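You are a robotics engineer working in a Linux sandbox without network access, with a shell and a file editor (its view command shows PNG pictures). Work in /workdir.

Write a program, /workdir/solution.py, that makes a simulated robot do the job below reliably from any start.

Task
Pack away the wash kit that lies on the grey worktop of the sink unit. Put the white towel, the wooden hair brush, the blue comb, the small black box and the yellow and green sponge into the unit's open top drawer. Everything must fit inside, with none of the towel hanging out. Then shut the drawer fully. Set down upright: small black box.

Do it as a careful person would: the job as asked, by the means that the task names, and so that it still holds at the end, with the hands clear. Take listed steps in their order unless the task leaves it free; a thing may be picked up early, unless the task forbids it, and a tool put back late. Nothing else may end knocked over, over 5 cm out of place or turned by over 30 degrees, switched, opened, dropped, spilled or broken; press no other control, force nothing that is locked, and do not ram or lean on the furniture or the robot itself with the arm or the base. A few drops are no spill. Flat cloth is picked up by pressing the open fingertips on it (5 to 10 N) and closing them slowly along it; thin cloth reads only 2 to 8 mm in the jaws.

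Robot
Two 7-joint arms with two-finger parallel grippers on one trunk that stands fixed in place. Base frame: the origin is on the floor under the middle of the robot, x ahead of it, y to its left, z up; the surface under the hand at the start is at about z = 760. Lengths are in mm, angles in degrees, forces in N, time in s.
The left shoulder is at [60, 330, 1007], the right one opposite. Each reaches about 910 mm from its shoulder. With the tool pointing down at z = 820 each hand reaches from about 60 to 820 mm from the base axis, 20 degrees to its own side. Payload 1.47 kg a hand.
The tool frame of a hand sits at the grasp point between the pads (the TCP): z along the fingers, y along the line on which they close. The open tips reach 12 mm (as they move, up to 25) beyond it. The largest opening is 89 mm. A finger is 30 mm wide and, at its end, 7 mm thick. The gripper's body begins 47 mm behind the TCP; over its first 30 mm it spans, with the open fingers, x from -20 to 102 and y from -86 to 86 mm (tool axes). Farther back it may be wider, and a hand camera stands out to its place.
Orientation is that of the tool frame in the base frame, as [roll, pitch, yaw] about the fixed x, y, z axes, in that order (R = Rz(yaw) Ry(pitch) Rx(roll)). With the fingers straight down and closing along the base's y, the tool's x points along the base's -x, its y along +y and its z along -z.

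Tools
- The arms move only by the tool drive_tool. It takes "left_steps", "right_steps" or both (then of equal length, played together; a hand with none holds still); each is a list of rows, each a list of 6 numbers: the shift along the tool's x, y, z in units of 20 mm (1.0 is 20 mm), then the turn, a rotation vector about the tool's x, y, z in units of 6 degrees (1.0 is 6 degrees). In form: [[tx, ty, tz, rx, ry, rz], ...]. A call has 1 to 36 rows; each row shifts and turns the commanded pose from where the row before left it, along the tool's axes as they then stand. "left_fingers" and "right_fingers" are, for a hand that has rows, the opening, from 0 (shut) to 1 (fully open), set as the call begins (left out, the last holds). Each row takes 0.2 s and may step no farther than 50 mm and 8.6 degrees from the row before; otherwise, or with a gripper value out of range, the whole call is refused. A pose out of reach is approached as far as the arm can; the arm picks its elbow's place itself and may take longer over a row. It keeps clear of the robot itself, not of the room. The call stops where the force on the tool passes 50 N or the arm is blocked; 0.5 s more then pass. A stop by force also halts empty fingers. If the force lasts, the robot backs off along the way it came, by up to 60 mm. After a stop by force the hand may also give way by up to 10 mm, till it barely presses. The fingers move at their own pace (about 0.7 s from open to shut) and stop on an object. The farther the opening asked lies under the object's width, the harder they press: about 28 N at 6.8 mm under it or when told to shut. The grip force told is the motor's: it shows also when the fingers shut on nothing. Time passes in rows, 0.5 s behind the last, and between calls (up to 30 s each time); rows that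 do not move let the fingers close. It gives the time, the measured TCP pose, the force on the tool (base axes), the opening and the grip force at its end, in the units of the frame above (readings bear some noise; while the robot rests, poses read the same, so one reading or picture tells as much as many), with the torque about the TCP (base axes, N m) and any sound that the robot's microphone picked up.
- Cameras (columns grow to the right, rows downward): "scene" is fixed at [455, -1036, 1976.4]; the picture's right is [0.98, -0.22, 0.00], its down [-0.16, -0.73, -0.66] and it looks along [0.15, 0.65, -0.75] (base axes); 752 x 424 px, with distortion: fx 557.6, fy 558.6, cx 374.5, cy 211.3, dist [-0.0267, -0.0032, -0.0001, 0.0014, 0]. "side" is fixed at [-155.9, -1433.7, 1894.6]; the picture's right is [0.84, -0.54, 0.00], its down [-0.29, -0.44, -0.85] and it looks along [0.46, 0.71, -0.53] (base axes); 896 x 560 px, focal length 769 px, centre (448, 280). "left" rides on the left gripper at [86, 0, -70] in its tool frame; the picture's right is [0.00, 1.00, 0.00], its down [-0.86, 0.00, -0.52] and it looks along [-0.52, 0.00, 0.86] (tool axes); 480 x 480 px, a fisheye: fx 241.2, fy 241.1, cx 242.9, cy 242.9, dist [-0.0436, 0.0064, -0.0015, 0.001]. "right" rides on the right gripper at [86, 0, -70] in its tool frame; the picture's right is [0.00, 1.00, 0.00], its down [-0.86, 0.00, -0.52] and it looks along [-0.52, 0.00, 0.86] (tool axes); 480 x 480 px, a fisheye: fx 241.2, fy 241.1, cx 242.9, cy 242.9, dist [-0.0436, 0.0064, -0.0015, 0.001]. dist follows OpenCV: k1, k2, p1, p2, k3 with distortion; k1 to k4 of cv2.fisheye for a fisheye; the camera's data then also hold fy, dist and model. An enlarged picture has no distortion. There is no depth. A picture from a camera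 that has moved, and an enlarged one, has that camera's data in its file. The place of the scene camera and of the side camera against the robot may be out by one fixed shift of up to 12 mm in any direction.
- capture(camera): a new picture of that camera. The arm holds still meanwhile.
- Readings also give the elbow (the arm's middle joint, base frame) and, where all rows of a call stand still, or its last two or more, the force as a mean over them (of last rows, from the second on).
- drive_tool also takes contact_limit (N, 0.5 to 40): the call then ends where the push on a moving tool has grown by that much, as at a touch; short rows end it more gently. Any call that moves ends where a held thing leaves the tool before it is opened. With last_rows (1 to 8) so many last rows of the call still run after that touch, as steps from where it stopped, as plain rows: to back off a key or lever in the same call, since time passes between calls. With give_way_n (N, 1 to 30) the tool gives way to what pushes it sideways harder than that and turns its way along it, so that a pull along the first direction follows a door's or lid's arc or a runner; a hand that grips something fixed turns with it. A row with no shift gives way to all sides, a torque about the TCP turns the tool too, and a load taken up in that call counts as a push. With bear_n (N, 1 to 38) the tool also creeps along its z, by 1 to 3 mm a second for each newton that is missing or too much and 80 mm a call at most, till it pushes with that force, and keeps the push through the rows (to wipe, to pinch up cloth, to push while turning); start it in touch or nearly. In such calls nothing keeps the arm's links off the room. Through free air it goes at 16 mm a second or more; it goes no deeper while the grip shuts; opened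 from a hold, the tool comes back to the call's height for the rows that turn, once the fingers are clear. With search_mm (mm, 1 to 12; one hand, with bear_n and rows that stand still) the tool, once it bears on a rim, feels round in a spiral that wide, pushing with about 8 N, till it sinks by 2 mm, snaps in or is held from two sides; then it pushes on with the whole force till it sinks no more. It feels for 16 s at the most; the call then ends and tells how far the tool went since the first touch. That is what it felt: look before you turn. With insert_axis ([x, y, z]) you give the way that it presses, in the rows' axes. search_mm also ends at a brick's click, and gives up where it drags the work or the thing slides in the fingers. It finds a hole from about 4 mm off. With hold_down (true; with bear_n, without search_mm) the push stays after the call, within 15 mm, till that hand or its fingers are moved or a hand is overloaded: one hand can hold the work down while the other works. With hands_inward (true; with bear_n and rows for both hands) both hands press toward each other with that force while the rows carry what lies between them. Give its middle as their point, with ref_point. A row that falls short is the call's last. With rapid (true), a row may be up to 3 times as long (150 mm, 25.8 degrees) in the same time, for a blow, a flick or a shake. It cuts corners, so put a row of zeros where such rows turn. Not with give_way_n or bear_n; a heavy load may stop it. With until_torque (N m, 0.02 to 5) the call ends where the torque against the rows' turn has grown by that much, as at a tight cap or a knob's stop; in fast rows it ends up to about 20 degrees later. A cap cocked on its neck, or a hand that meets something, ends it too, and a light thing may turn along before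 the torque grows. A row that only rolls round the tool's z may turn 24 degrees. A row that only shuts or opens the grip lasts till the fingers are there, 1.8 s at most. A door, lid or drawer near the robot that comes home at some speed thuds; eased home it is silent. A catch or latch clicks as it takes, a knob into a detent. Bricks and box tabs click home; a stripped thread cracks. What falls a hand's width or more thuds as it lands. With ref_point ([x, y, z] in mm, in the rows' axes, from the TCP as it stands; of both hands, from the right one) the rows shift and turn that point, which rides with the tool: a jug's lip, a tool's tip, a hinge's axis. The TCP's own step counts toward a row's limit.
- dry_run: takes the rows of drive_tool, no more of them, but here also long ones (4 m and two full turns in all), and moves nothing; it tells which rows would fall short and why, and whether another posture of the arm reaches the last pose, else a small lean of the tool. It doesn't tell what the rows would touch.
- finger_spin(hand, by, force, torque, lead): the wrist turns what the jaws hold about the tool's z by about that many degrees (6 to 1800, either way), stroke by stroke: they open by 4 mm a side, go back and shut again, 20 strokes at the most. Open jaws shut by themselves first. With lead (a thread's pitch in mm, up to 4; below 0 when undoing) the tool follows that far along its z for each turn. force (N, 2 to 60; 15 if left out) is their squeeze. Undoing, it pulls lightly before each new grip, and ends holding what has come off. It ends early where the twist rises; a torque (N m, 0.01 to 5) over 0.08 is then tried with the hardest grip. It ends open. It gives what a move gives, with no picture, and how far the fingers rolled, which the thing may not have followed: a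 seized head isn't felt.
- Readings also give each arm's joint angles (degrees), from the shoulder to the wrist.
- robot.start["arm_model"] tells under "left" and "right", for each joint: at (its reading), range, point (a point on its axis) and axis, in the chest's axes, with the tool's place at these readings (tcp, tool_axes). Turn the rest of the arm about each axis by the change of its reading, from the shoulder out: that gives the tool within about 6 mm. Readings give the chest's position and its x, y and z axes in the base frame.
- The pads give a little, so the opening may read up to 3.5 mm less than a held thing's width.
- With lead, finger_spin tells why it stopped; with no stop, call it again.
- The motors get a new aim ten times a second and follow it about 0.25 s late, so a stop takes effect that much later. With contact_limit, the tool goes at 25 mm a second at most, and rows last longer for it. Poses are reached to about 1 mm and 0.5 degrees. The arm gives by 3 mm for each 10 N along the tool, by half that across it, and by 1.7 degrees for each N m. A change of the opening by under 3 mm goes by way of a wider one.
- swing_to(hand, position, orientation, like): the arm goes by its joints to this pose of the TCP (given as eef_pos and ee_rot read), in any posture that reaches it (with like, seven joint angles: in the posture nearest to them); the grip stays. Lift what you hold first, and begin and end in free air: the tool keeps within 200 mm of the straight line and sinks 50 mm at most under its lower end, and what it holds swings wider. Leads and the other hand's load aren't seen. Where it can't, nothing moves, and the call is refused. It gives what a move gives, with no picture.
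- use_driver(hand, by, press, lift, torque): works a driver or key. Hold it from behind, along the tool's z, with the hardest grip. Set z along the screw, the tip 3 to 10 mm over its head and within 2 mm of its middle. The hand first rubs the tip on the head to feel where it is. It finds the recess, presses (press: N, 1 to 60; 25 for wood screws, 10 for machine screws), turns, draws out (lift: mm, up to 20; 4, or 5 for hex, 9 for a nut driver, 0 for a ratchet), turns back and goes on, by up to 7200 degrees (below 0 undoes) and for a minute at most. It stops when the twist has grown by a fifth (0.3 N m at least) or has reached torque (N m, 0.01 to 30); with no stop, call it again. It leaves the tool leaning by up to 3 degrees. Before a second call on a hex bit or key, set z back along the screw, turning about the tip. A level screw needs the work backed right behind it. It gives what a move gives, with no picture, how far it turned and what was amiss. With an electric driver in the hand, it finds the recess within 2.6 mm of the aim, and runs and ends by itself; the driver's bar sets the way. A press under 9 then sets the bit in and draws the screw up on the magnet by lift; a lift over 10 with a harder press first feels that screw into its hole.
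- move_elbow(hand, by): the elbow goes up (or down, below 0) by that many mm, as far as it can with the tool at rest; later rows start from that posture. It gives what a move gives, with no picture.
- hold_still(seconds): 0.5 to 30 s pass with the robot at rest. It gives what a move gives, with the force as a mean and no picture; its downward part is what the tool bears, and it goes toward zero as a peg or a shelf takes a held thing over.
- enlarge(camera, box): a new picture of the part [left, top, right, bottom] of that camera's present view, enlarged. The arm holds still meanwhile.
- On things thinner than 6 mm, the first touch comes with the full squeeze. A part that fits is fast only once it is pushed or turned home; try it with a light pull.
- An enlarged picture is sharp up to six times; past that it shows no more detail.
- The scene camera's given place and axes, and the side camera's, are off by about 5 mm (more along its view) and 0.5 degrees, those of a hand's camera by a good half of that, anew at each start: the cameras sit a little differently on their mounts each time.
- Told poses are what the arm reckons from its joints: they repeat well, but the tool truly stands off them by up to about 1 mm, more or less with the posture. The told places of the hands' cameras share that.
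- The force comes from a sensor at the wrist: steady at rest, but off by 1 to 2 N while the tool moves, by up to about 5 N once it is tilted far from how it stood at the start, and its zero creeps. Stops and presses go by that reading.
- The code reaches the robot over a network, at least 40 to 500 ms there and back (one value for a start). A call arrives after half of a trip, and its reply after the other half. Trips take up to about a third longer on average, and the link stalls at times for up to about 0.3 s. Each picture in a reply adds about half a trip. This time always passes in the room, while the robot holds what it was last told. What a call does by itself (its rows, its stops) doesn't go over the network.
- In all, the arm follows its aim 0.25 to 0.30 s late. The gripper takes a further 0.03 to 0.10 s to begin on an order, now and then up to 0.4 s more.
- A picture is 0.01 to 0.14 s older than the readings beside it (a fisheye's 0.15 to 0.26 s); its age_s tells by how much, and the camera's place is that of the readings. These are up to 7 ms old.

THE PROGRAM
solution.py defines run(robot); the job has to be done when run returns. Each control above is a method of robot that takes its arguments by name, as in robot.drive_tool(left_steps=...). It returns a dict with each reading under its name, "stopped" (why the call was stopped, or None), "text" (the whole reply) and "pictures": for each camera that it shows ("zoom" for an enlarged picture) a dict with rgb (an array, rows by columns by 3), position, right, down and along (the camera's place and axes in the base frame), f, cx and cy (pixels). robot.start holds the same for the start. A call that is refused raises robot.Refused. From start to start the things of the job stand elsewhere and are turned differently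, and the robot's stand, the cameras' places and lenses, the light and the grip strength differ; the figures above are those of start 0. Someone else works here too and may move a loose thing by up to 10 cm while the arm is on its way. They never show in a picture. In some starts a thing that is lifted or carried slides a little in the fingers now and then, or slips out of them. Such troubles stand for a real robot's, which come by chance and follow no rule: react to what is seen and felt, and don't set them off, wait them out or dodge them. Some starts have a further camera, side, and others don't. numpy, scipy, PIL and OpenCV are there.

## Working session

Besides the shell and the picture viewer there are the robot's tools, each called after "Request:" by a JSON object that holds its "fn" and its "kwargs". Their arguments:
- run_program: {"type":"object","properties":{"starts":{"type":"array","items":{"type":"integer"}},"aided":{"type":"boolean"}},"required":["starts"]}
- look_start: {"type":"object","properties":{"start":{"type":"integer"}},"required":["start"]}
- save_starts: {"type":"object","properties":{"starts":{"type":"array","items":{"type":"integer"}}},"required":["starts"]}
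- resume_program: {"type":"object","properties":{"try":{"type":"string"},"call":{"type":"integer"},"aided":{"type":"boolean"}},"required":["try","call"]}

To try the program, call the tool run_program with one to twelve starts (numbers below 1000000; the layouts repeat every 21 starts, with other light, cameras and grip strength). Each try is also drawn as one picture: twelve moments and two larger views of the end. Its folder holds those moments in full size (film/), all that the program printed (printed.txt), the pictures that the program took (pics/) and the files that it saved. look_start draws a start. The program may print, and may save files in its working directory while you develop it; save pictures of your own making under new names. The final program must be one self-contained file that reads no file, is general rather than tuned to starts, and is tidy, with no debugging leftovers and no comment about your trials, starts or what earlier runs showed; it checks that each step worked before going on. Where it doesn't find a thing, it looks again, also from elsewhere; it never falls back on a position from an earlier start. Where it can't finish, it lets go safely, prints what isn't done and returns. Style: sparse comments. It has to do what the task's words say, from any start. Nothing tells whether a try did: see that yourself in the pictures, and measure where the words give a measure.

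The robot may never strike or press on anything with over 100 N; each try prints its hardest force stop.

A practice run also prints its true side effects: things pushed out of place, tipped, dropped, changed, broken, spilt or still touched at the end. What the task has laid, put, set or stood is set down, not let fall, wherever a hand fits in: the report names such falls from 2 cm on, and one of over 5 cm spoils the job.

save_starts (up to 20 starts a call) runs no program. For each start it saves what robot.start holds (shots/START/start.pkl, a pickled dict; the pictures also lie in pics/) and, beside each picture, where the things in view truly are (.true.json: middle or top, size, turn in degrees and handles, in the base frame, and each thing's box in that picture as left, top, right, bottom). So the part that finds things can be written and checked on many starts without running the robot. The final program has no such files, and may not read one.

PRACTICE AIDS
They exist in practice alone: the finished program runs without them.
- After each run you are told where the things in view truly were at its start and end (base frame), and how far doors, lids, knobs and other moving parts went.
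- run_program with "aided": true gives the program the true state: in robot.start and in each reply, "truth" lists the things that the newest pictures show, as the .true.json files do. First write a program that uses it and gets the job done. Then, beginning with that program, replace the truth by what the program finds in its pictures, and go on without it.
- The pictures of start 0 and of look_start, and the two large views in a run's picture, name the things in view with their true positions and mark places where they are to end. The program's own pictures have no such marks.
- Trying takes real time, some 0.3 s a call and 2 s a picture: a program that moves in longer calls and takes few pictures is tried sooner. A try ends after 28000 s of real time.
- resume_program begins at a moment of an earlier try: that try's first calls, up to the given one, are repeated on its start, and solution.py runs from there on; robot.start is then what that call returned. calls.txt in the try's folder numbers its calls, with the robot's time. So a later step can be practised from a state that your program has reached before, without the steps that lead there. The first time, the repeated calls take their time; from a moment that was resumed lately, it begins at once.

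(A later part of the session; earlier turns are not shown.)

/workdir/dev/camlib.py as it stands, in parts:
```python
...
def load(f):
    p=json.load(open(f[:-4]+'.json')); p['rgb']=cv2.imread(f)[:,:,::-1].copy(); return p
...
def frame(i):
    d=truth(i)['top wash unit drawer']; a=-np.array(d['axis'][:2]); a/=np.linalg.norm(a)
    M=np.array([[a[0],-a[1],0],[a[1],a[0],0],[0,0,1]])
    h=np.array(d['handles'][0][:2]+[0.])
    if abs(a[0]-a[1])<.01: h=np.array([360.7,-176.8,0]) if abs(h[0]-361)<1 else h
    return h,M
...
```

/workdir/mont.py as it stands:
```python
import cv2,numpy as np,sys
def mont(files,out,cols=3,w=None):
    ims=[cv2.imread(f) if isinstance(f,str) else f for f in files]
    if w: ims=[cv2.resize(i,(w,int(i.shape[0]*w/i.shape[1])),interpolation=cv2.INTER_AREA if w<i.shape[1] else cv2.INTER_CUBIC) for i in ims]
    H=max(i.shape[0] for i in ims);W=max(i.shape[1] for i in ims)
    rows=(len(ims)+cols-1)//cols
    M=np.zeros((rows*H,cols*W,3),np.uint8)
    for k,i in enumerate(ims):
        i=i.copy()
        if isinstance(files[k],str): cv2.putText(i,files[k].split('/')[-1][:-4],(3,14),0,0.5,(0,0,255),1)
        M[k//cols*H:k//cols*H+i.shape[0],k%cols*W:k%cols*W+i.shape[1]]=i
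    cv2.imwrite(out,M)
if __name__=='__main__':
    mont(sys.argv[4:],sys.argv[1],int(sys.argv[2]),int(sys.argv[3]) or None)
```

Request:
{"fn": "run_program", "kwargs": {"starts": [0], "aided": true}}

```text
start 0: the program ran to its end; ended at 51 s after 34 calls; force stops 0; side effects: none; picture: runs/005_start0/film.png
truly, at the start (base frame, mm): white neck towel middle [874.0, -497.0, 913.0], its own corners [[707.0, -394.0, 920.0], [699.0, -569.0, 913.0], [1031.0, -585.0, 920.0], [1039.0, -411.0, 913.0]], 100% lying open; top wash unit drawer inside top [541.0, -380.0, 760.0], turned -90.0 degrees; wooden hair brush middle [802.0, -318.0, 928.0], turned -159.0 degrees; comb middle [786.0, -240.0, 912.0], turned 180.0 degrees; sponge middle [892.0, -163.0, 926.0]; small black box middle [871.0, -57.0, 930.0], turned -128.0 degrees; top wash unit drawer middle [476.0, -380.0, 780.0], slid to 350.0 (shut 0.0, open 475.0)
truly, at the end (base frame, mm): white neck towel middle [468.0, -435.0, 781.0], its own corners [[402.0, -405.0, 766.0], [411.0, -413.0, 765.0], [522.0, -486.0, 766.0], [449.0, -368.0, 762.0]], 29% lying open; top wash unit drawer inside top [541.0, -380.0, 760.0], turned -90.0 degrees; wooden hair brush middle [802.0, -318.0, 928.0], turned -159.0 degrees; comb middle [786.0, -240.0, 912.0], turned 180.0 degrees; sponge middle [892.0, -163.0, 926.0]; small black box middle [871.0, -57.0, 930.0], turned -128.0 degrees; top wash unit drawer middle [476.0, -380.0, 780.0], slid to 350.0 (shut 0.0, open 475.0)
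truly, parts that move: top wash unit drawer slides from 0 (shut) to 475 (open) mm: 350 at the start, 350 to 350 on the way, 350 at the end; second wash unit drawer slides from 0 (shut) to 475 (open) mm: 0 at the start, 0 to 0 on the way, 0 at the end
19.3, 57.7, 2.1, 116.6, -13.8] [-0.1, 0.6, -0.1] 5.2 None [] 35.7 22.1
go right [ 480 -420 1090] -> [479.8, -420.4, 1089.5] [179.9, -0.1, 0.1] [6.2, -9.9, -16.4, 107.0, -2.9, 82.4, -9.7] [0.2, 0.5, -0.1] 5.2 None [] 38.2 15.9
cap side ['zoom'] 2.9
[{'name': 'white neck towel', 'centre': [499.0, -423.0, 946.0], 'corners': [[455.0, -472.0, 919.0], [556.0, -452.0, 794.0], [478.0, -363.0, 997.0], [431.0, -403.0, 1019.0]], 'top_z': 1089.0, 'own_corners': [[431.0, -403.0, 1019.0], [435.0, -425.0, 1004.0], [510.0, -481.0, 791.0], [480.0, -374.0, 797.0]], 'lies_open': 0.17}]
go right [ 420 -420 1000] -> [419.1, -418.9, 1000.2] [-180.0, 0.0, 0.1] [4.4, -21.4, -16.0, 131.8, -6.2, 68.9, -8.4] [-0.2, 0.4, -0.2] 5.2 None [] 40.8 11.1
cap side ['zoom'] 1.9
[{'name': 'white neck towel', 'centre': [450.0, -429.0, 865.0], 'corners': [[522.0, -485.0, 767.0], [545.0, -435.0, 763.0], [423.0, -363.0, 939.0], [375.0, -423.0, 915.0]], 'top_z': 1000.0, 'own_corners': [[370.0, -401.0, 930.0], [375.0, -423.0, 915.0], [522.0, -485.0, 767.0], [449.0, -362.0, 762.0]], 'lies_open': 0.25}]
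go right [ 440 -420  900] -> [440.2, -420.0, 899.4] [179.9, 0.0, 0.1] [4.7, -10.4, -17.7, 139.5, -4.1, 50.5, -10.1] [-0.1, 0.4, 0.1] 5.2 None [] 43.1 11.5
cap side ['zoom'] 1.9
[{'name': 'white neck towel', 'centre': [460.0, -431.0, 801.0], 'corners': [[425.0, -514.0, 764.0], [542.0, -446.0, 764.0], [474.0, -351.0, 802.0], [392.0, -400.0, 830.0]], 'top_z': 899.0, 'own_corners': [[392.0, -400.0, 830.0], [396.0, -423.0, 814.0], [522.0, -485.0, 766.0], [449.0, -365.0, 762.0]], 'lies_open': 0.28}]
go right [ 460 -420  815] -> [459.9, -420.0, 815.9] [-179.6, 0.0, -0.4] [5.2, 3.9, -17.9, 140.6, 2.7, 35.8, -14.5] [0.5, 0.1, 1.6] 5.2 None [] 45.4 10.3
still 0.5 [459.7, -419.9, 814.9] 44.4 0.0 [-0.1, 0.3, 0.1] None 46.9
go right [ 460 -420  950] -> [459.7, -419.8, 949.8] [179.9, 0.2, 0.1] [4.8, -10.6, -16.6, 130.7, -3.6, 59.6, -9.8] [0.1, 0.1, 0.0] 44.4 None [] 48.9 9.9
cap side ['zoom'] 1.6
[{'name': 'white neck towel', 'centre': [468.0, -435.0, 781.0], 'corners': [[426.0, -519.0, 765.0], [543.0, -448.0, 766.0], [513.0, -368.0, 768.0], [402.0, -405.0, 765.0]], 'top_z': 826.0, 'own_corners': [[402.0, -405.0, 765.0], [411.0, -413.0, 765.0], [522.0, -486.0, 766.0], [449.0, -368.0, 762.0]], 'lies_open': 0.29}]
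go right [ 400 -380 1000] -> [400.5, -380.1, 1000.3] [179.9, -31.1, 0.1] [2.6, -51.8, -13.6, 163.1, -10.2, 37.2, -2.5] [-0.2, 0.9, -0.2] 88.8 None [] 50.6 2.3
cap right ['right'] 2.0
cap right ['zoom'] 1.0
```

```bash
cd /workdir; grep -E "^(go|still)" runs/005_start0/printed.txt | cut -c1-190 | head -17; R=runs/005_start0/pics; python3 mont.py pics/a.png 3 640 $(ls $R/*zoom.png | head -6);  python3 mont.py pics/b.png 5 400 $(ls $R/*right.png | tail -n +2) $(ls $R/*zoom.png | tail -1)
```

```text
go right [ 400 -380 1150] -> [400.6, -380.5, 1150.8] [-179.8, 0.1, 89.8] [44.5, -31.4, -35.4, 108.5, -17.8, 97.8, -79.0] [0.1, -0.2, 0.1] 88.8 None [] 3.1 4.5
go right [ 450 -380 1150] -> [450.2, -379.0, 1149.5] [180.0, -0.1, 0.2] [27.6, -16.8, -27.9, 101.7, -7.8, 93.0, 0.1] [-0.2, 0.1, -0.2] 88.8 None [] 6.2 4.2
go right [ 830 -160 1050] -> [829.5, -160.8, 1051.5] [-179.9, -50.2, 10.0] [26.9, 35.0, -18.2, 80.2, 18.9, 16.6, -9.1] [-0.4, 0.7, -0.3] 88.8 None [] 10.1 6.2
go right [ 735 -480  990] -> [734.7, -478.4, 989.3] [-179.9, -10.1, 0.0] [-1.0, 39.8, -20.8, 61.7, 16.9, 71.2, -20.3] [-0.2, 0.3, 0.1] 62.0 None [] 13.6 4.4
go right [ 735 -480  948] -> [734.5, -480.7, 948.1] [-179.9, -10.1, 0.0] [-0.5, 40.1, -20.3, 67.9, 17.3, 64.7, -21.4] [-0.3, 0.1, 0.1] 62.0 None [] 15.5 3.5
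go right [ 735 -480  925] -> [735.5, -480.8, 936.4] [-179.9, -10.1, 0.0] [1.0, 41.2, -22.6, 68.7, 19.4, 63.6, -22.5] [-0.5, 0.1, 1.7] 62.0 stopped in row 7 (right hand): the force on the too
still 0.7 [735.8, -480.8, 935.6] 62.4 0.6 [-1.6, 0.5, 5.3] None 18.8
still 0.55 [736.9, -480.4, 937.9] 48.4 1.4 [0.2, -0.5, 7.1] None 20.3
still 0.4 [737.1, -479.9, 939.1] 36.0 1.4 [-0.1, 0.7, 7.2] None 21.8
still 0.25 [737.0, -480.3, 939.9] 20.8 0.5 [0.3, 0.8, 7.1] None 23.3
still 0.1 [736.7, -480.7, 939.8] 9.2 6.2 [-0.2, 0.3, 6.8] None 24.8
still 0 [736.8, -480.5, 939.7] 5.6 19.8 [-0.2, 0.3, 6.8] None 26.1
still 0 [736.8, -480.4, 939.7] 5.6 19.3 [-0.1, 0.4, 6.9] None 27.1
go right [ 735 -480 1000] -> [734.5, -479.8, 992.4] [-179.8, -9.3, 0.2] [-0.8, 41.1, -22.3, 59.0, 18.1, 73.6, -20.9] [-0.3, -0.1, -0.3] 5.2 None [] 28.9 10.2
go right [ 700 -440 1270] -> [717.7, -461.7, 1114.4] [179.7, -9.9, -0.1] [-8.1, 50.3, -19.5, 20.5, 18.3, 100.5, -14.6] [-0.2, 0.5, -0.3] 5.2 None [] 31.5 13.4
go right [ 480 -420 1270] -> [479.6, -420.1, 1269.6] [179.9, -0.1, 0.2] [4.6, 6.0, -19.3, 57.7, 2.1, 116.6, -13.8] [-0.1, 0.6, -0.1] 5.2 None [] 35.7 22.1
go right [ 480 -420 1090] -> [479.8, -420.4, 1089.5] [179.9, -0.1, 0.1] [6.2, -9.9, -16.4, 107.0, -2.9, 82.4, -9.7] [0.2, 0.5, -0.1] 5.2 None [] 38.2 15.9
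```

View /workdir/pics/a.png

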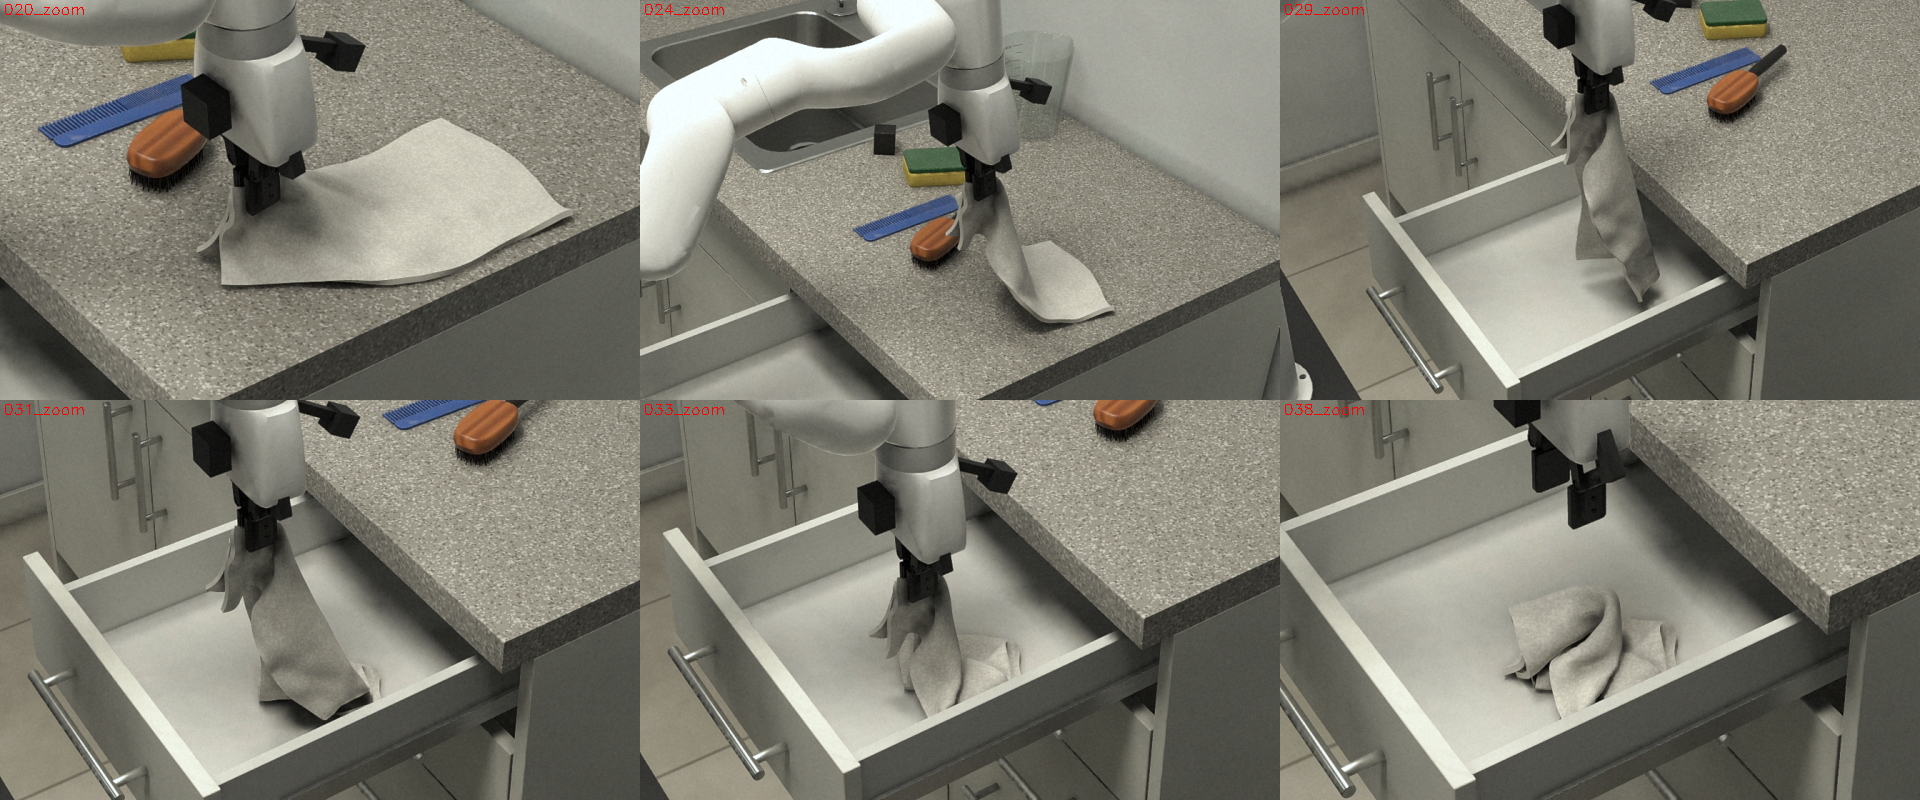

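View /workdir/pics/b.png

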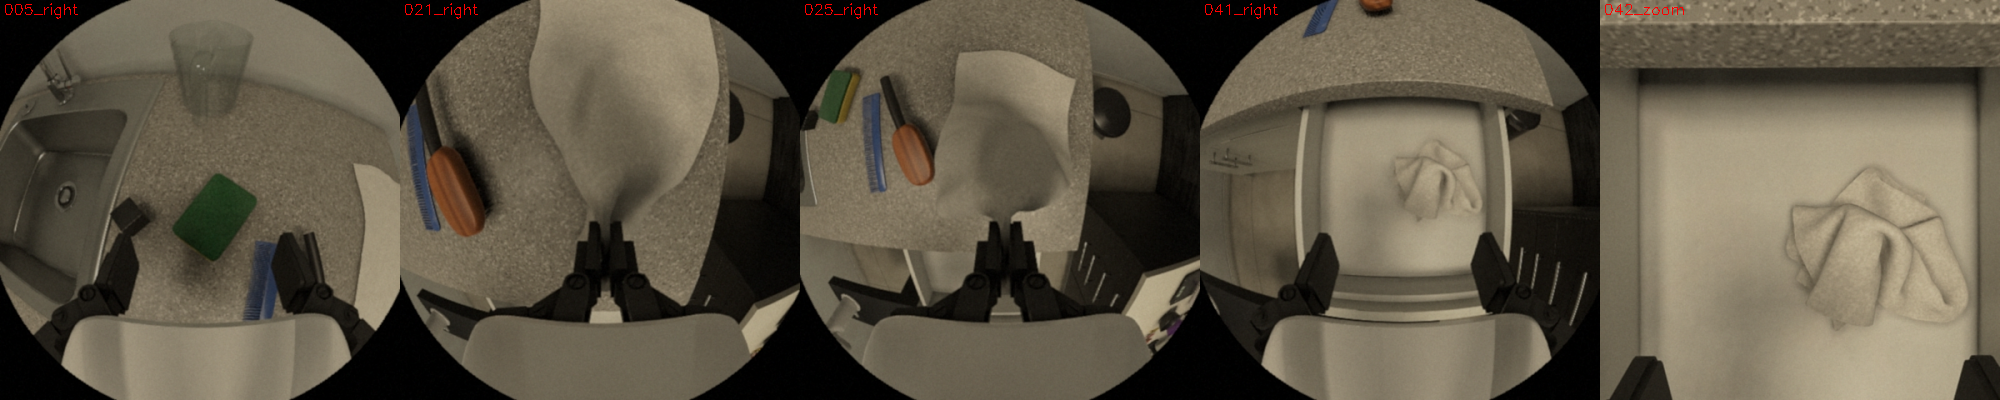

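```bash
cd /workdir; ls; ls dev runs; grep -E "^(go|still)" runs/005_start0/printed.txt | awk '{print $NF}' | tr '\n' ' '
```

```text
dev
mont.py
pics
runs
shots
solution.py
start0
summ.py
summ2.py
dev:
base0.py
camlib.py
fitdim.py
hand.py
ortho.py

runs:
003_start0
004_start0
005_start0
4.5 4.2 6.2 4.4 3.5 7.1 18.8 20.3 21.8 23.3 24.8 26.1 27.1 10.2 13.4 22.1 15.9 11.1 11.5 10.3 46.9 9.9 2.3 
```

```bash
mkdir -p /workdir/src && cd /workdir/src && cat > 10_models.py <<'E'
"""Pack the wash kit into the open top drawer of the sink unit and shut the drawer.

Work is done in the unit's frame: the origin lies on the floor under the worktop's front
edge, in line with the drawer's middle; u points into the unit, v to its left, z up.
A pose is (u, v, z, yaw, tilt, roll): the camera side of the hand faces `yaw`, and `tilt`
swings the fingers from straight down toward that side.
"""
import itertools
from dataclasses import dataclass, field

import cv2
import numpy as np
from scipy import ndimage
from scipy.optimize import least_squares
from scipy.spatial.transform import Rotation

# The sink unit. Along u, the drawer's parts are given for the shut drawer.
TOP, TOP_UNDER, TOP_RIGHT, TOP_LEFT, TOP_BACK = 910.0, 872.0, -219.0, 1100.0, 635.0
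SINK_RIM, SINK_BOWL = (91.0, 363.0), (128.5, 398.0, 497.0, 865.0)
FLOOR, WALL_TOP, WALL_IN, WALL_OUT = 760.0, 835.0, 155.0, 168.0
PANEL_OUT, PANEL_IN, PANEL_TOP, PANEL_HALF = 41.4, 59.5, 866.0, 198.5
INNER_FRONT, INNER_BACK = 72.0, 558.0
BAR_U, BAR_Z, BAR_HALF, BAR_RADIUS = 4.4, 796.0, 98.0, 6.0
JUG_HEIGHT, JUG_FOOT, JUG_RIM = 145.0, 47.0, 60.0

SHOULDER = {"left": (60.0, 330.0, 1007.0), "right": (60.0, -330.0, 1007.0)}
WRIST_BACK, WRIST_ASIDE = 247.0, 76.0
REACH_MIN, REACH_MAX = 215.0, 638.0
OPEN = 88.8


def tip_reach(width):
    """How far the fingertips stand beyond the TCP at this opening."""
    return float(np.interp(width, [0, 14, 27, 40, 53, 71, OPEN], [25.2, 25.5, 25.2, 24.3, 22.5, 18.5, 12.4]))


def wrap(angle, period=360.0):
    return (angle + period / 2) % period - period / 2


def heading(angle):
    return np.array([np.cos(np.radians(angle)), np.sin(np.radians(angle))])


def bearing(vector):
    vector = np.asarray(vector)
    return np.degrees(np.arctan2(vector[..., 1], vector[..., 0]))


def turn_z(angle):
    c, s = heading(angle)
    return np.array([[c, -s, 0], [s, c, 0], [0, 0, 1.0]])


def corners(low, high):
    return np.array(list(itertools.product(*zip(low, high))), float)


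def tool_axes(poses):
    yaw, tilt, roll = np.moveaxis(np.asarray(poses, float)[..., 3:6], -1, 0)
    return Rotation.from_euler("ZYX", np.stack([yaw, -tilt, roll + 180], -1), degrees=True).as_matrix()


def raised(pose, by):
    return np.asarray(pose, float) + [0, 0, by, 0, 0, 0]


class Trouble(Exception):
    """A step did not go as planned."""
E
cat > 20_camera.py <<'E'


class View:
    """A picture with its camera, placed in the base frame or, by `placed`, in the unit's."""

    def __init__(self, picture, hand=None, width=OPEN):
        self.rgb = np.asarray(picture["rgb"])[..., :3].astype(np.float32)
        self.origin = np.array(picture["position"], float)
        self.axes = np.array([picture["right"], picture["down"], picture["along"]], float)
        self.focal = np.array([picture["f"], picture.get("fy", picture["f"])], float)
        self.centre = np.array([picture["cx"], picture["cy"]], float)
        self.model = picture.get("model")
        self.dist = np.array(picture.get("dist", np.zeros(5)), float)
        self.hand = hand
        self.size = self.rgb.shape[1::-1]
        self.log = np.log(self.rgb.mean(2) + 10)
        self.clear = np.ones(self.log.shape, bool)
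        if self.model == "fisheye":
            rows, cols = np.indices(self.log.shape)
            self.clear = np.hypot(cols - self.centre[0], rows - self.centre[1]) < 1.04 * self.focal[0]
        if hand:
            self.clear &= ~self._own_hand(width)

    def _own_hand(self, width):
        tool = np.array([[0, 1, 0], [-0.857, 0, -0.516], [-0.516, 0, 0.857]]).T @ self.axes
        tip, half = tip_reach(width), width / 2
        parts = [corners((-30, -54, -100), (30, 54, -44))]
        for side in (-1, 1):
            parts.append(corners((-17, side * (half - 1), tip - 43), (17, side * (half + 14), tip + 1)))
            parts.append(np.vstack([corners((-16, side * (half - 1), tip - 52), (16, side * (half + 15), tip - 36)),
                                    corners((-16, side * 5, -70), (16, side * (half * 0.8 + 54), -44))]))
        mask = np.zeros(self.log.shape, np.uint8)
        steps = np.linspace(0, 1, 5)[:, None, None, None]
        for part in parts:
            points = (part[:, None] * steps + part[None] * (1 - steps)).reshape(-1, 3)
            points = self.origin + (points - [86, 0, -70]) @ tool
            points = points[(points - self.origin) @ self.axes[2] > 3]
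            cv2.fillConvexPoly(mask, cv2.convexHull(np.int32(self.project(points).clip(-9e3, 9e3))), 1)
        grow = 2 * int(self.focal[0] / 45) + 1
        return cv2.dilate(mask, np.ones((grow, grow), np.uint8)) > 0

    def placed(self, unit):
        view = object.__new__(View)
        view.__dict__.update(self.__dict__)
        origin, axes = self.origin, self.axes
        if self.hand:
            error = unit.mounts[self.hand]
            origin = origin + error[:3] @ axes
            axes = Rotation.from_rotvec(error[3:], degrees=True).as_matrix() @ axes
        view.origin, view.axes = unit.point(origin), axes @ turn_z(unit.yaw)
        return view

    def project(self, points):
        x, y, z = np.moveaxis((np.asarray(points, float) - self.origin) @ self.axes.T, -1, 0)
        k = self.dist
        if self.model == "fisheye":
            r = np.hypot(x, y) + 1e-9
            angle = np.arctan2(r, z)
            t = np.minimum(angle, 1.5) ** 2
            gain = angle * (1 + t * (k[0] + t * (k[1] + t * (k[2] + t * k[3])))) / r
            a, b = x * gain, y * gain
        else:
            a, b = x / np.maximum(z, 1e-3), y / np.maximum(z, 1e-3)
            t = np.minimum(a * a + b * b, 2.0)
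            gain = 1 + t * (k[0] + t * (k[1] + t * k[4]))
            a, b = (a * gain + 2 * k[2] * a * b + k[3] * (t + 2 * np.minimum(a * a, 2)),
                    b * gain + 2 * k[3] * a * b + k[2] * (t + 2 * np.minimum(b * b, 2)))
        return np.stack([a, b], -1) * self.focal + self.centre

    def rays(self, pixels):
        pixels = np.asarray(pixels, float)
        flat = ((pixels - self.centre) / self.focal).reshape(-1, 1, 2)
        if self.model == "fisheye":
            flat = cv2.fisheye.undistortPoints(flat, np.eye(3), self.dist[:4])
        elif self.model:
            flat = cv2.undistortPoints(flat, np.eye(3), self.dist)
        rays = np.c_[flat.reshape(-1, 2), np.ones(len(flat))] @ self.axes
        return (rays / np.linalg.norm(rays, axis=1)[:, None]).reshape(pixels.shape[:-1] + (3,))

    def on_plane(self, rays, z):
        return self.origin + rays * ((z - self.origin[2]) / np.minimum(rays[..., 2:], -1e-3))

    def sample(self, image, pixels):
        at = [pixels[..., 1].clip(-9, 9e3), pixels[..., 0].clip(-9, 9e3)]
        return ndimage.map_coordinates(np.asarray(image, np.float32), at, order=1)

    def shows(self, pixels):
        return self.sample(self.clear, pixels) > 0.99


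def plane_grid(us, vs, z):
    u, v = np.meshgrid(us, vs, indexing="ij")
    return np.stack([u, v, np.full(u.shape, float(z))], -1)


def hidden(origin, points, boxes):
    """Whether any of the boxes (low, high) lies between the origin and each point."""
    way = points - origin
    way = np.where(np.abs(way) < 1e-6, 1e-6, way)
    result = np.zeros(points.shape[:-1], bool)
    for low, high in boxes:
        a, b = (np.add(low, 1) - origin) / way, (np.add(high, -1) - origin) / way
        enter, leave = np.minimum(a, b).max(-1), np.maximum(a, b).min(-1)
        result |= (enter < leave) & (enter < 1) & (leave > 0)
    return result
E
cat > 30_unit.py <<'E'


@dataclass
class Unit:
    """Where the sink unit stands, how far its drawer is out, and the hand cameras' mounting errors."""
    x: float
    y: float
    yaw: float
    pull: float
    mounts: dict = field(default_factory=lambda: {hand: np.zeros(6) for hand in SHOULDER})

    def point(self, base_point):
        return (np.asarray(base_point, float) - [self.x, self.y, 0]) @ turn_z(self.yaw)

    def worktop(self):
        return [((0, TOP_RIGHT, TOP_UNDER), (TOP_BACK, TOP_LEFT, TOP))]

    def drawer(self, pull=None):
        out = self.pull if pull is None else pull
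        front, back = PANEL_IN - out, INNER_BACK - out
        return [((PANEL_OUT - out, -PANEL_HALF, 690), (front, PANEL_HALF, PANEL_TOP)),
                ((front, -WALL_OUT, 730), (INNER_FRONT - out, WALL_OUT, WALL_TOP)),
                ((front, WALL_IN, 730), (back, WALL_OUT, WALL_TOP)),
                ((front, -WALL_OUT, 730), (back, -WALL_IN, WALL_TOP)),
                ((BAR_U - BAR_RADIUS - out, -BAR_HALF, BAR_Z - BAR_RADIUS),
                 (BAR_U + BAR_RADIUS - out, BAR_HALF, BAR_Z + BAR_RADIUS))]

    def support(self, place):
        """The height of the surface under this place, or None over the sink or the room's floor."""
        u, v = place[:2]
        if 0 <= u <= TOP_BACK and TOP_RIGHT <= v <= TOP_LEFT:
            in_bowl = SINK_BOWL[0] < u < SINK_BOWL[2] and SINK_BOWL[1] < v < SINK_BOWL[3]
            return None if in_bowl else TOP
        return FLOOR if INNER_FRONT - self.pull < u < 0 and abs(v) < WALL_IN else None


def unit_edges(pull, spacing):
    """Points on the unit's edges: place, axis across the edge, side that is brighter (0: either), part of the drawer."""
    reach = max(INNER_FRONT + 25 - pull, -30)
    lines = [((PANEL_OUT - pull, -190), (PANEL_OUT - pull, 190), PANEL_TOP, 1, 1),
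             ((PANEL_IN - pull, -190), (PANEL_IN - pull, 190), PANEL_TOP, -1, 1),
             ((INNER_FRONT - pull, -140), (INNER_FRONT - pull, 140), WALL_TOP, -1, 1),
             ((0, TOP_RIGHT + 15), (0, 600), TOP, 0, 0),
             ((15, TOP_RIGHT), (550, TOP_RIGHT), TOP, 0, 0),
             ((SINK_BOWL[0], 450), (SINK_BOWL[0], 800), TOP, -1, 0),
             ((175, SINK_BOWL[1]), (450, SINK_BOWL[1]), TOP, -1, 0)]
    for v, bright in ((-WALL_OUT, 1), (-WALL_IN, -1), (WALL_IN, 1), (WALL_OUT, -1)):
        lines.append(((min(INNER_FRONT + 15 - pull, reach - 60), v), (reach, v), WALL_TOP, bright, 0))
    rows = []
    for start, end, z, bright, moves in lines:
        count = int(np.hypot(*np.subtract(end, start)) / spacing) + 2
        rows += [(*p, z, int(start[1] == end[1]), bright, moves) for p in np.linspace(start, end, count)]
    rows = np.array(rows)
    return rows[:, :3], rows[:, 3].astype(int), rows[:, 4], rows[:, 5]


def unit_guesses(views, pull=350.0, cell=6.0, count=6):
    """The best matches of the unit's edges to the pictures, over all places in reach and all turns."""
    half, border = int(1000 / cell), int(1000 / cell)
    axis = np.arange(-half - border, half + border + 1) * cell
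    points, across, bright, _ = unit_edges(pull, 30)
    slopes = []
    for view in views:
        smooth, maps = ndimage.gaussian_filter(view.log, 0.6), {}
        for z in set(points[:, 2]):
            pixels = view.project(plane_grid(axis, axis, z))
            shown = ndimage.binary_erosion(view.shows(pixels), iterations=2)
            slope = np.array(np.gradient(ndimage.gaussian_filter(view.sample(smooth, pixels), 0.7))) * shown
            maps[z] = np.float32(slope / (np.hypot(*slope) + 0.03))
        slopes.append(maps)
    best, best_yaw = np.full((2 * half + 1,) * 2, -np.inf), np.zeros((2 * half + 1,) * 2)
    for yaw in np.arange(-180, 180, 2.0):
        turn = np.float32(turn_z(yaw))
        cells = np.round((points @ turn.T)[:, :2] / cell).astype(int) + border
        total = 0
        for view, maps in zip(views, slopes):
            score, cache = np.zeros(best.shape, np.float32), {}
            for (i, j), z, k, sign in zip(cells, points[:, 2], across, bright):
                if (z, k, sign) not in cache:
                    along = maps[z][0] * turn[0, k] + maps[z][1] * turn[1, k]
                    cache[z, k, sign] = along * np.float32(sign) if sign else np.abs(along) * np.float32(0.6)
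                score += cache[z, k, sign][i:i + 2 * half + 1, j:j + 2 * half + 1]
            slack = 3 if view.hand else 7
            total = total + cv2.dilate(score, np.ones((slack, slack), np.uint8))
        best_yaw[total > best] = yaw
        best = np.maximum(best, total)
    guesses = []
    for _ in range(count):
        i, j = np.unravel_index(np.argmax(best), best.shape)
        guesses.append(Unit((i - half) * cell, (j - half) * cell, best_yaw[i, j], pull))
        best[max(i - 4, 0):i + 5, max(j - 4, 0):j + 5] = -np.inf
    return guesses


def match_edges(view, unit, span):
    """Look across each edge of the unit for the sharpest step within `span` mm."""
    points, across, bright, moves = unit_edges(unit.pull, 14)
    pixels = view.project(points)
    tangent = view.project(points + np.eye(3)[1 - across]) - pixels
    tangent /= np.linalg.norm(tangent, axis=1)[:, None] + 1e-9
    normal = tangent[:, ::-1] * [1, -1]
    scale = np.sum((view.project(points + np.eye(3)[across]) - pixels) * normal, 1)
    normal *= np.sign(scale)[:, None]
    offsets = np.linspace(-1, 1, 25) * np.maximum(span * np.abs(scale), 1.5)[:, None]
    line = pixels[:, None] + offsets[..., None] * normal[:, None]
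    smooth = ndimage.gaussian_filter(view.log, 0.6)
    step = sum(sign * view.sample(smooth, line + (sign * 0.7 * normal + shift * tangent)[:, None])
               for sign in (-1, 1) for shift in (-2, 0, 2)) / 3
    step = np.where(bright[:, None] == 0, np.abs(step), step * bright[:, None])
    peak = step.argmax(1)
    seen = view.shows(line).all(1) & ~hidden(view.origin, points, unit.worktop() + unit.drawer()[:4])
    seen &= np.abs(scale) > 0.12
    good = seen & (step.max(1) > 0.04) & (peak > 0) & (peak < 24)
    return points[good], moves[good], line[good, peak[good]], normal[good], int(seen.sum())


def fit_unit(views, unit, spans=(14, 8, 5, 4), free="all"):
    """Refine the unit (or only its drawer's pull) on hand camera pictures; also gives the edge points that agree."""
    def unpack(p):
        return Unit(*p[:4], {"left": p[4:10], "right": p[10:16]})

    values = np.r_[unit.x, unit.y, unit.yaw, unit.pull, unit.mounts["left"], unit.mounts["right"]]
    prior = np.r_[values[:4], np.zeros(12)]
    spread = np.r_[100, 100, 20, 60, np.tile([1.0] * 3 + [0.12] * 3, 2)]
    chosen = np.arange(16) if free == "all" else np.array([3])
    for span in spans:
        start = unpack(values.copy())
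        matches = [match_edges(view.placed(start), start, span) for view in views]

        def errors(p):
            values[chosen] = p
            trial = unpack(values)
            parts = [np.sum((view.placed(trial).project(points - np.outer(moves, [trial.pull - start.pull, 0, 0]))
                             - found) * normal, 1) for view, (points, moves, found, normal, _) in zip(views, matches)]
            return np.concatenate(parts + [((values - prior) / spread)[chosen] * 0.3])

        result = least_squares(errors, values[chosen].copy(), loss="soft_l1" if span > 6 else "cauchy",
                               f_scale=0.5, x_scale=spread[chosen], max_nfev=15)
        misses = errors(result.x)[:-len(chosen)]
    agree = int(np.sum(np.abs(misses) < 0.8))
    return unpack(values.copy()), agree, agree / max(sum(m[4] for m in matches), 1)
E
cat > ../build.py <<'E'
import glob,sys
s=''.join(open(f).read() for f in sorted(glob.glob('/workdir/src/*.py')))
open('/workdir/dev/sol.py','w').write(s)
extra=''.join(open(f).read() for f in sys.argv[1:] if f!='-')
if len(sys.argv)>1: open('/workdir/solution.py','w').write(s+extra)
E
cd ..; python3 build.py; cat > dev/t_unit.py <<'E'
from sol import *
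import pickle,time,sys
from camlib import frame
for i in range(int(sys.argv[1]),int(sys.argv[2])):
    s=pickle.load(open(f'../shots/{i}/start.pkl','rb')); h,M=frame(i); o=h+M[:,0]*345.6; yaw=bearing(M[:,0])
    t=time.time()
    V=[View(p,c if c in SHOULDER else None) for c,p in s['pictures'].items() if c!='side' or i%2]
    G=unit_guesses(V); t1=time.time()-t
    H=[v for v in V if v.hand]
    F=[fit_unit(H,g) for g in G[:3]]
    print(i,'%.1f %.1f'%(t1,time.time()-t),'guess',np.round([G[0].x-o[0],G[0].y-o[1],G[0].yaw-yaw]),[(np.round([u.x-o[0],u.y-o[1],u.yaw-yaw,u.pull],1).tolist(),a,round(f,2)) for u,a,f in F],flush=True)
E
cd dev; export OMP_NUM_THREADS=1 OPENBLAS_NUM_THREADS=1; (python3 t_unit.py 0 20 > /tmp/u0.txt 2>&1 &); python3 t_unit.py 20 40 > /tmp/u1.txt 2>&1; sleep 5; cat /tmp/u0.txt /tmp/u1.txt
```

```text
0 4.4 4.8 guess [-12.  -4.   0.] [([-4.3, -1.0, 0.1, 349.1], 383, 0.86), ([-5.3, -40.6, 0.1, 346.0], 232, 0.52), ([-9.5, 17.7, 0.1, 352.0], 250, 0.56)]
1 5.5 5.9 guess [-5. -8. -1.] [([-3.7, -6.7, -0.4, 348.4], 408, 0.89), ([25.7, -38.7, -0.4, 347.1], 265, 0.58), ([27.8, 25.3, -0.2, 361.4], 168, 0.37)]
2 4.0 4.5 guess [-5.  4. -1.] [([-1.2, -0.5, 0.0, 349.8], 377, 0.9), ([26.4, -24.4, 0.7, 356.2], 252, 0.63), ([-23.2, -24.2, -0.3, 349.2], 231, 0.53)]
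3 5.0 5.4 guess [-6. -8.  0.] [([0.4, -1.9, -0.1, 350.5], 316, 0.87), ([-0.2, 26.3, -0.1, 353.4], 176, 0.5), ([26.7, -4.6, 0.3, 348.4], 166, 0.46)]
4 4.0 4.4 guess [-5. -8. -1.] [([0.3, -2.2, 0.1, 349.5], 420, 0.92), ([-28.4, 31.3, -0.1, 353.5], 293, 0.65), ([18.2, -34.5, 0.1, 349.2], 297, 0.65)]
5 5.4 5.8 guess [-11.  -8.  -1.] [([-3.4, -4.7, -0.1, 349.6], 402, 0.86), ([-23.9, 22.8, -0.0, 351.6], 251, 0.53), ([25.3, 20.9, -0.1, 354.7], 186, 0.41)]
6 4.0 4.4 guess [-5. -2.  1.] [([-0.4, -1.0, -0.0, 348.7], 363, 0.87), ([18.0, 15.5, -0.0, 344.6], 175, 0.43), ([22.7, -25.4, -0.0, 349.9], 216, 0.53)]
7 5.5 5.9 guess [-5. -8. -1.] [([-2.2, -2.6, -0.4, 349.3], 418, 0.91), ([19.9, 15.1, -0.1, 347.3], 213, 0.47), ([-22.0, 16.7, -0.4, 348.7], 263, 0.57)]
8 4.1 4.5 guess [-5.  4. -1.] [([-3.0, -1.8, -0.1, 349.7], 378, 0.89), ([-39.0, 39.4, -0.1, 350.4], 248, 0.59), ([19.2, -18.7, -0.0, 348.6], 270, 0.61)]
9 5.0 5.4 guess [-5. -2. -1.] [([-0.6, 0.7, 0.3, 349.7], 381, 0.86), ([26.2, -20.2, -0.1, 351.8], 254, 0.58), ([-38.7, 39.4, 0.2, 349.5], 253, 0.61)]
10 3.9 4.4 guess [-5. -2. -1.] [([0.3, -2.4, -0.3, 349.9], 413, 0.88), ([-8.3, 20.7, -0.9, 353.0], 237, 0.51), ([30.7, 23.6, -0.5, 350.7], 208, 0.46)]
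11 5.3 5.7 guess [-5. -2. -1.] [([-6.6, -3.2, -0.0, 348.7], 412, 0.89), ([18.8, -37.2, -0.1, 347.9], 280, 0.6), ([28.3, 28.7, 0.1, 370.5], 196, 0.42)]
12 4.0 4.4 guess [-12.   2.   0.] [([-6.3, -0.5, 0.1, 349.7], 414, 0.86), ([-4.4, -39.7, 0.2, 345.4], 264, 0.55), ([-4.0, 45.0, 0.1, 345.9], 241, 0.51)]
13 5.3 5.7 guess [-8.  2.  0.] [([-6.7, -5.4, -0.1, 347.6], 333, 0.82), ([-11.1, -27.9, -0.1, 340.9], 194, 0.48), ([-7.8, 17.9, -0.0, 347.3], 221, 0.54)]
14 3.8 4.2 guess [-5. -8. -1.] [([-0.3, -6.7, -0.2, 349.9], 404, 0.88), ([-19.0, 12.0, -0.2, 348.7], 264, 0.58), ([25.9, -47.9, -0.3, 351.1], 262, 0.59)]
15 5.2 5.6 guess [-5. -8. -1.] [([-0.3, -2.9, -0.3, 349.6], 409, 0.89), ([-15.6, 25.7, -0.2, 353.4], 252, 0.55), ([28.7, -28.3, -0.3, 347.6], 267, 0.58)]
16 3.8 4.2 guess [-5. -8. -1.] [([-1.9, -3.3, -0.1, 349.6], 377, 0.9), ([25.2, -31.5, -0.2, 353.8], 270, 0.62), ([-38.9, 33.6, -0.0, 350.1], 253, 0.61)]
17 5.3 5.6 guess [-5. -2. -1.] [([-0.9, -0.1, -0.0, 348.9], 325, 0.78), ([27.0, -25.8, -0.7, 338.6], 213, 0.53), ([33.9, 35.9, 0.1, 373.3], 170, 0.41)]
18 3.7 4.1 guess [-5. -8. -1.] [([-2.0, -2.9, -0.1, 349.6], 364, 0.84), ([-22.9, 15.3, -0.3, 348.5], 244, 0.56), ([24.8, -33.1, -0.3, 346.5], 254, 0.61)]
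19 5.4 5.8 guess [-8.  2.  0.] [([-7.1, -2.3, 0.1, 347.7], 316, 0.77), ([32.7, -1.7, 0.1, 352.6], 138, 0.35), ([-9.6, -24.4, 0.2, 344.8], 200, 0.48)]
20 4.5 4.9 guess [-5. -2.  1.] [([-0.1, -0.2, 0.0, 348.8], 411, 0.92), ([-16.4, 17.7, 0.0, 350.7], 275, 0.62), ([18.0, -17.7, 0.1, 350.2], 272, 0.63)]
21 5.8 6.3 guess [-6.  2.  0.] [([-0.1, -1.0, -0.0, 349.0], 403, 0.9), ([-0.8, -34.4, 0.0, 348.8], 270, 0.63), ([21.5, 0.5, 0.4, 346.7], 190, 0.43)]
22 4.0 4.4 guess [-5. -8. -1.] [([1.0, -0.2, -0.1, 350.0], 382, 0.92), ([-18.1, 30.0, 0.1, 356.0], 277, 0.65), ([24.9, -32.2, -0.1, 355.7], 271, 0.65)]
23 5.0 5.5 guess [ 1. -8. -1.] [([-0.2, -1.9, -0.3, 350.1], 404, 0.96), ([-18.6, 16.2, -0.3, 347.1], 266, 0.63), ([-18.7, -21.6, -0.2, 359.2], 245, 0.56)]
24 3.8 4.2 guess [-6. -2.  0.] [([-1.9, 3.5, -0.0, 351.3], 305, 0.87), ([-2.6, 39.6, 0.1, 372.1], 190, 0.53), ([-26.4, -0.4, -0.2, 350.0], 184, 0.53)]
25 5.3 5.7 guess [-11.   4.   1.] [([-1.9, 3.7, 0.1, 349.8], 404, 0.9), ([25.7, -25.5, -0.1, 350.4], 253, 0.56), ([-24.5, -28.1, -0.2, 344.8], 249, 0.55)]
26 3.9 4.3 guess [-5. -2.  1.] [([0.4, -0.8, -0.0, 349.3], 350, 0.85), ([19.4, -20.7, -0.1, 349.4], 244, 0.58), ([-38.4, 35.6, -0.2, 348.4], 237, 0.57)]
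27 5.5 5.9 guess [-5. -8. -1.] [([-2.0, -2.4, -0.2, 349.4], 391, 0.85), ([-15.1, 15.0, -0.1, 347.7], 265, 0.58), ([23.2, -29.7, -0.3, 351.0], 269, 0.58)]
28 4.3 4.8 guess [-5. -2.  1.] [([-0.5, -1.0, 0.1, 348.7], 372, 0.78), ([-26.5, 19.3, -0.1, 347.0], 234, 0.5), ([27.4, -30.3, -0.0, 347.4], 219, 0.48)]
29 5.0 5.5 guess [-5. -2.  1.] [([-0.8, -0.6, -0.1, 349.6], 413, 0.9), ([-22.7, 24.3, -0.0, 350.1], 261, 0.57), ([23.5, -23.5, -0.1, 346.4], 260, 0.58)]
30 3.9 4.3 guess [-5. -2. -1.] [([1.9, 1.6, -0.1, 349.7], 353, 0.79), ([-16.2, 22.3, -0.2, 350.8], 224, 0.51), ([26.0, -24.1, -0.3, 349.6], 251, 0.55)]
31 5.6 6.1 guess [ 1. -2.  1.] [([-3.6, -3.0, -0.2, 349.4], 389, 0.89), ([16.8, -22.5, -0.1, 347.7], 252, 0.61), ([-24.2, 18.5, -0.1, 350.2], 259, 0.61)]
32 4.2 4.6 guess [-5. -2. -1.] [([-2.7, -0.5, -0.1, 349.5], 425, 0.9), ([-38.2, 36.4, -0.2, 348.3], 279, 0.6), ([25.4, -26.5, -0.1, 346.8], 277, 0.62)]
33 5.1 5.4 guess [-6.  8.  0.] [([-3.7, -1.5, 0.1, 350.2], 417, 0.92), ([-3.6, -34.0, 0.2, 349.5], 261, 0.58), ([-1.7, 35.3, -0.1, 349.0], 267, 0.59)]
34 3.7 4.1 guess [-8. -4.  0.] [([-6.1, -6.1, 0.0, 348.6], 371, 0.83), ([-7.9, 20.7, 0.1, 347.9], 267, 0.59), ([24.7, 1.7, 0.6, 351.6], 166, 0.38)]
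35 5.2 5.6 guess [-5. -2. -1.] [([0.6, -4.6, -0.1, 349.5], 392, 0.84), ([-16.4, 12.1, -0.2, 347.1], 234, 0.5), ([22.6, 13.9, 0.4, 346.3], 211, 0.47)]
36 3.7 4.0 guess [ -5. -14.  -1.] [([0.5, -4.4, -0.2, 349.2], 361, 0.89), ([-18.4, 19.4, 0.1, 352.2], 239, 0.56), ([28.4, -31.4, -0.1, 349.6], 226, 0.59)]
37 4.9 5.4 guess [ 1. -2. -1.] [([-1.0, -3.4, -0.0, 349.2], 405, 0.87), ([26.8, -28.8, -0.2, 350.7], 286, 0.62), ([28.9, 24.3, 0.0, 359.5], 206, 0.46)]
38 4.1 4.5 guess [-5.  4.  1.] [([-3.3, -4.1, 0.4, 350.1], 393, 0.87), ([25.1, -17.8, 0.2, 355.4], 272, 0.61), ([-38.3, 36.1, 0.2, 352.5], 272, 0.63)]
39 5.5 5.8 guess [ 1. -8.  1.] [([0.6, -2.4, -0.0, 349.8], 391, 0.89), ([18.4, -14.8, -0.0, 348.1], 266, 0.62), ([-13.4, 14.4, -0.0, 349.6], 262, 0.62)]
```

```bash
cd /workdir/dev; cat > brush.py <<'E'
from sol import *
from camlib import load
import sys,pickle; sys.path.append('..')
from mont import mont
ims=[]
for f,z in (('003_start0/pics/015_right',938),('003_start0/pics/017_right',938),('005_start0/pics/021_right',938)):
    v=View(load(f'../runs/{f}.png')); a=np.arange(-110,110,.4); b=np.arange(-45,45,.4)
    P=plane_grid(b,a,z)[...,[1,0,2]]@turn_z(-159).T+[802,-318,0]; px=v.project(P)
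    im=cv2.remap(v.rgb[:,:,::-1],px[...,0].astype('f4'),px[...,1].astype('f4'),cv2.INTER_CUBIC).clip(0,255); im=(255*(im/255)**.7).astype('u1')
    for i in range(-100,101,20):
        for j in range(-40,41,20): cv2.circle(im,(int((i+110)/.4),int((j+45)/.4)),2 if i==0 or j==0 else 1,(255,0,0),-1)
    ims.append(im)
v=View(load('../runs/005_start0/pics/029_zoom.png')); im=cv2.resize(v.rgb[20:180,580:780,::-1].astype('u1'),None,fx=2.7,fy=2.7,interpolation=cv2.INTER_CUBIC)[100:325]; ims.append(im)
v=View(load('../runs/005_start0/pics/020_zoom.png')); im=cv2.resize(v.rgb[140:280,150:350,::-1].astype('u1'),None,fx=1.6,fy=1.6,interpolation=cv2.INTER_CUBIC); ims.append(im)
mont(ims,'../pics/a.png',3)
ims=[]
fs=['../runs/005_start0/pics/005_right.png','../runs/003_start0/pics/015_right.png','../shots/30/pics/000_scene.png','../shots/7/pics/000_scene.png','../shots/19/pics/000_scene.png','../shots/16/pics/000_scene.png']
for f in fs:
    r=cv2.GaussianBlur(cv2.imread(f).astype('f4'),(0,0),1.5)+5; L=np.log(r); c=L[...,1]-L[...,2]; c-=np.median(c)
    ims.append(cv2.cvtColor((128+c*1200).clip(0,255).astype('u1'),cv2.COLOR_GRAY2BGR)[:424])
mont(ims,'../pics/b.png',3,500)
E
python3 brush.py
```

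```text
(no output)
```

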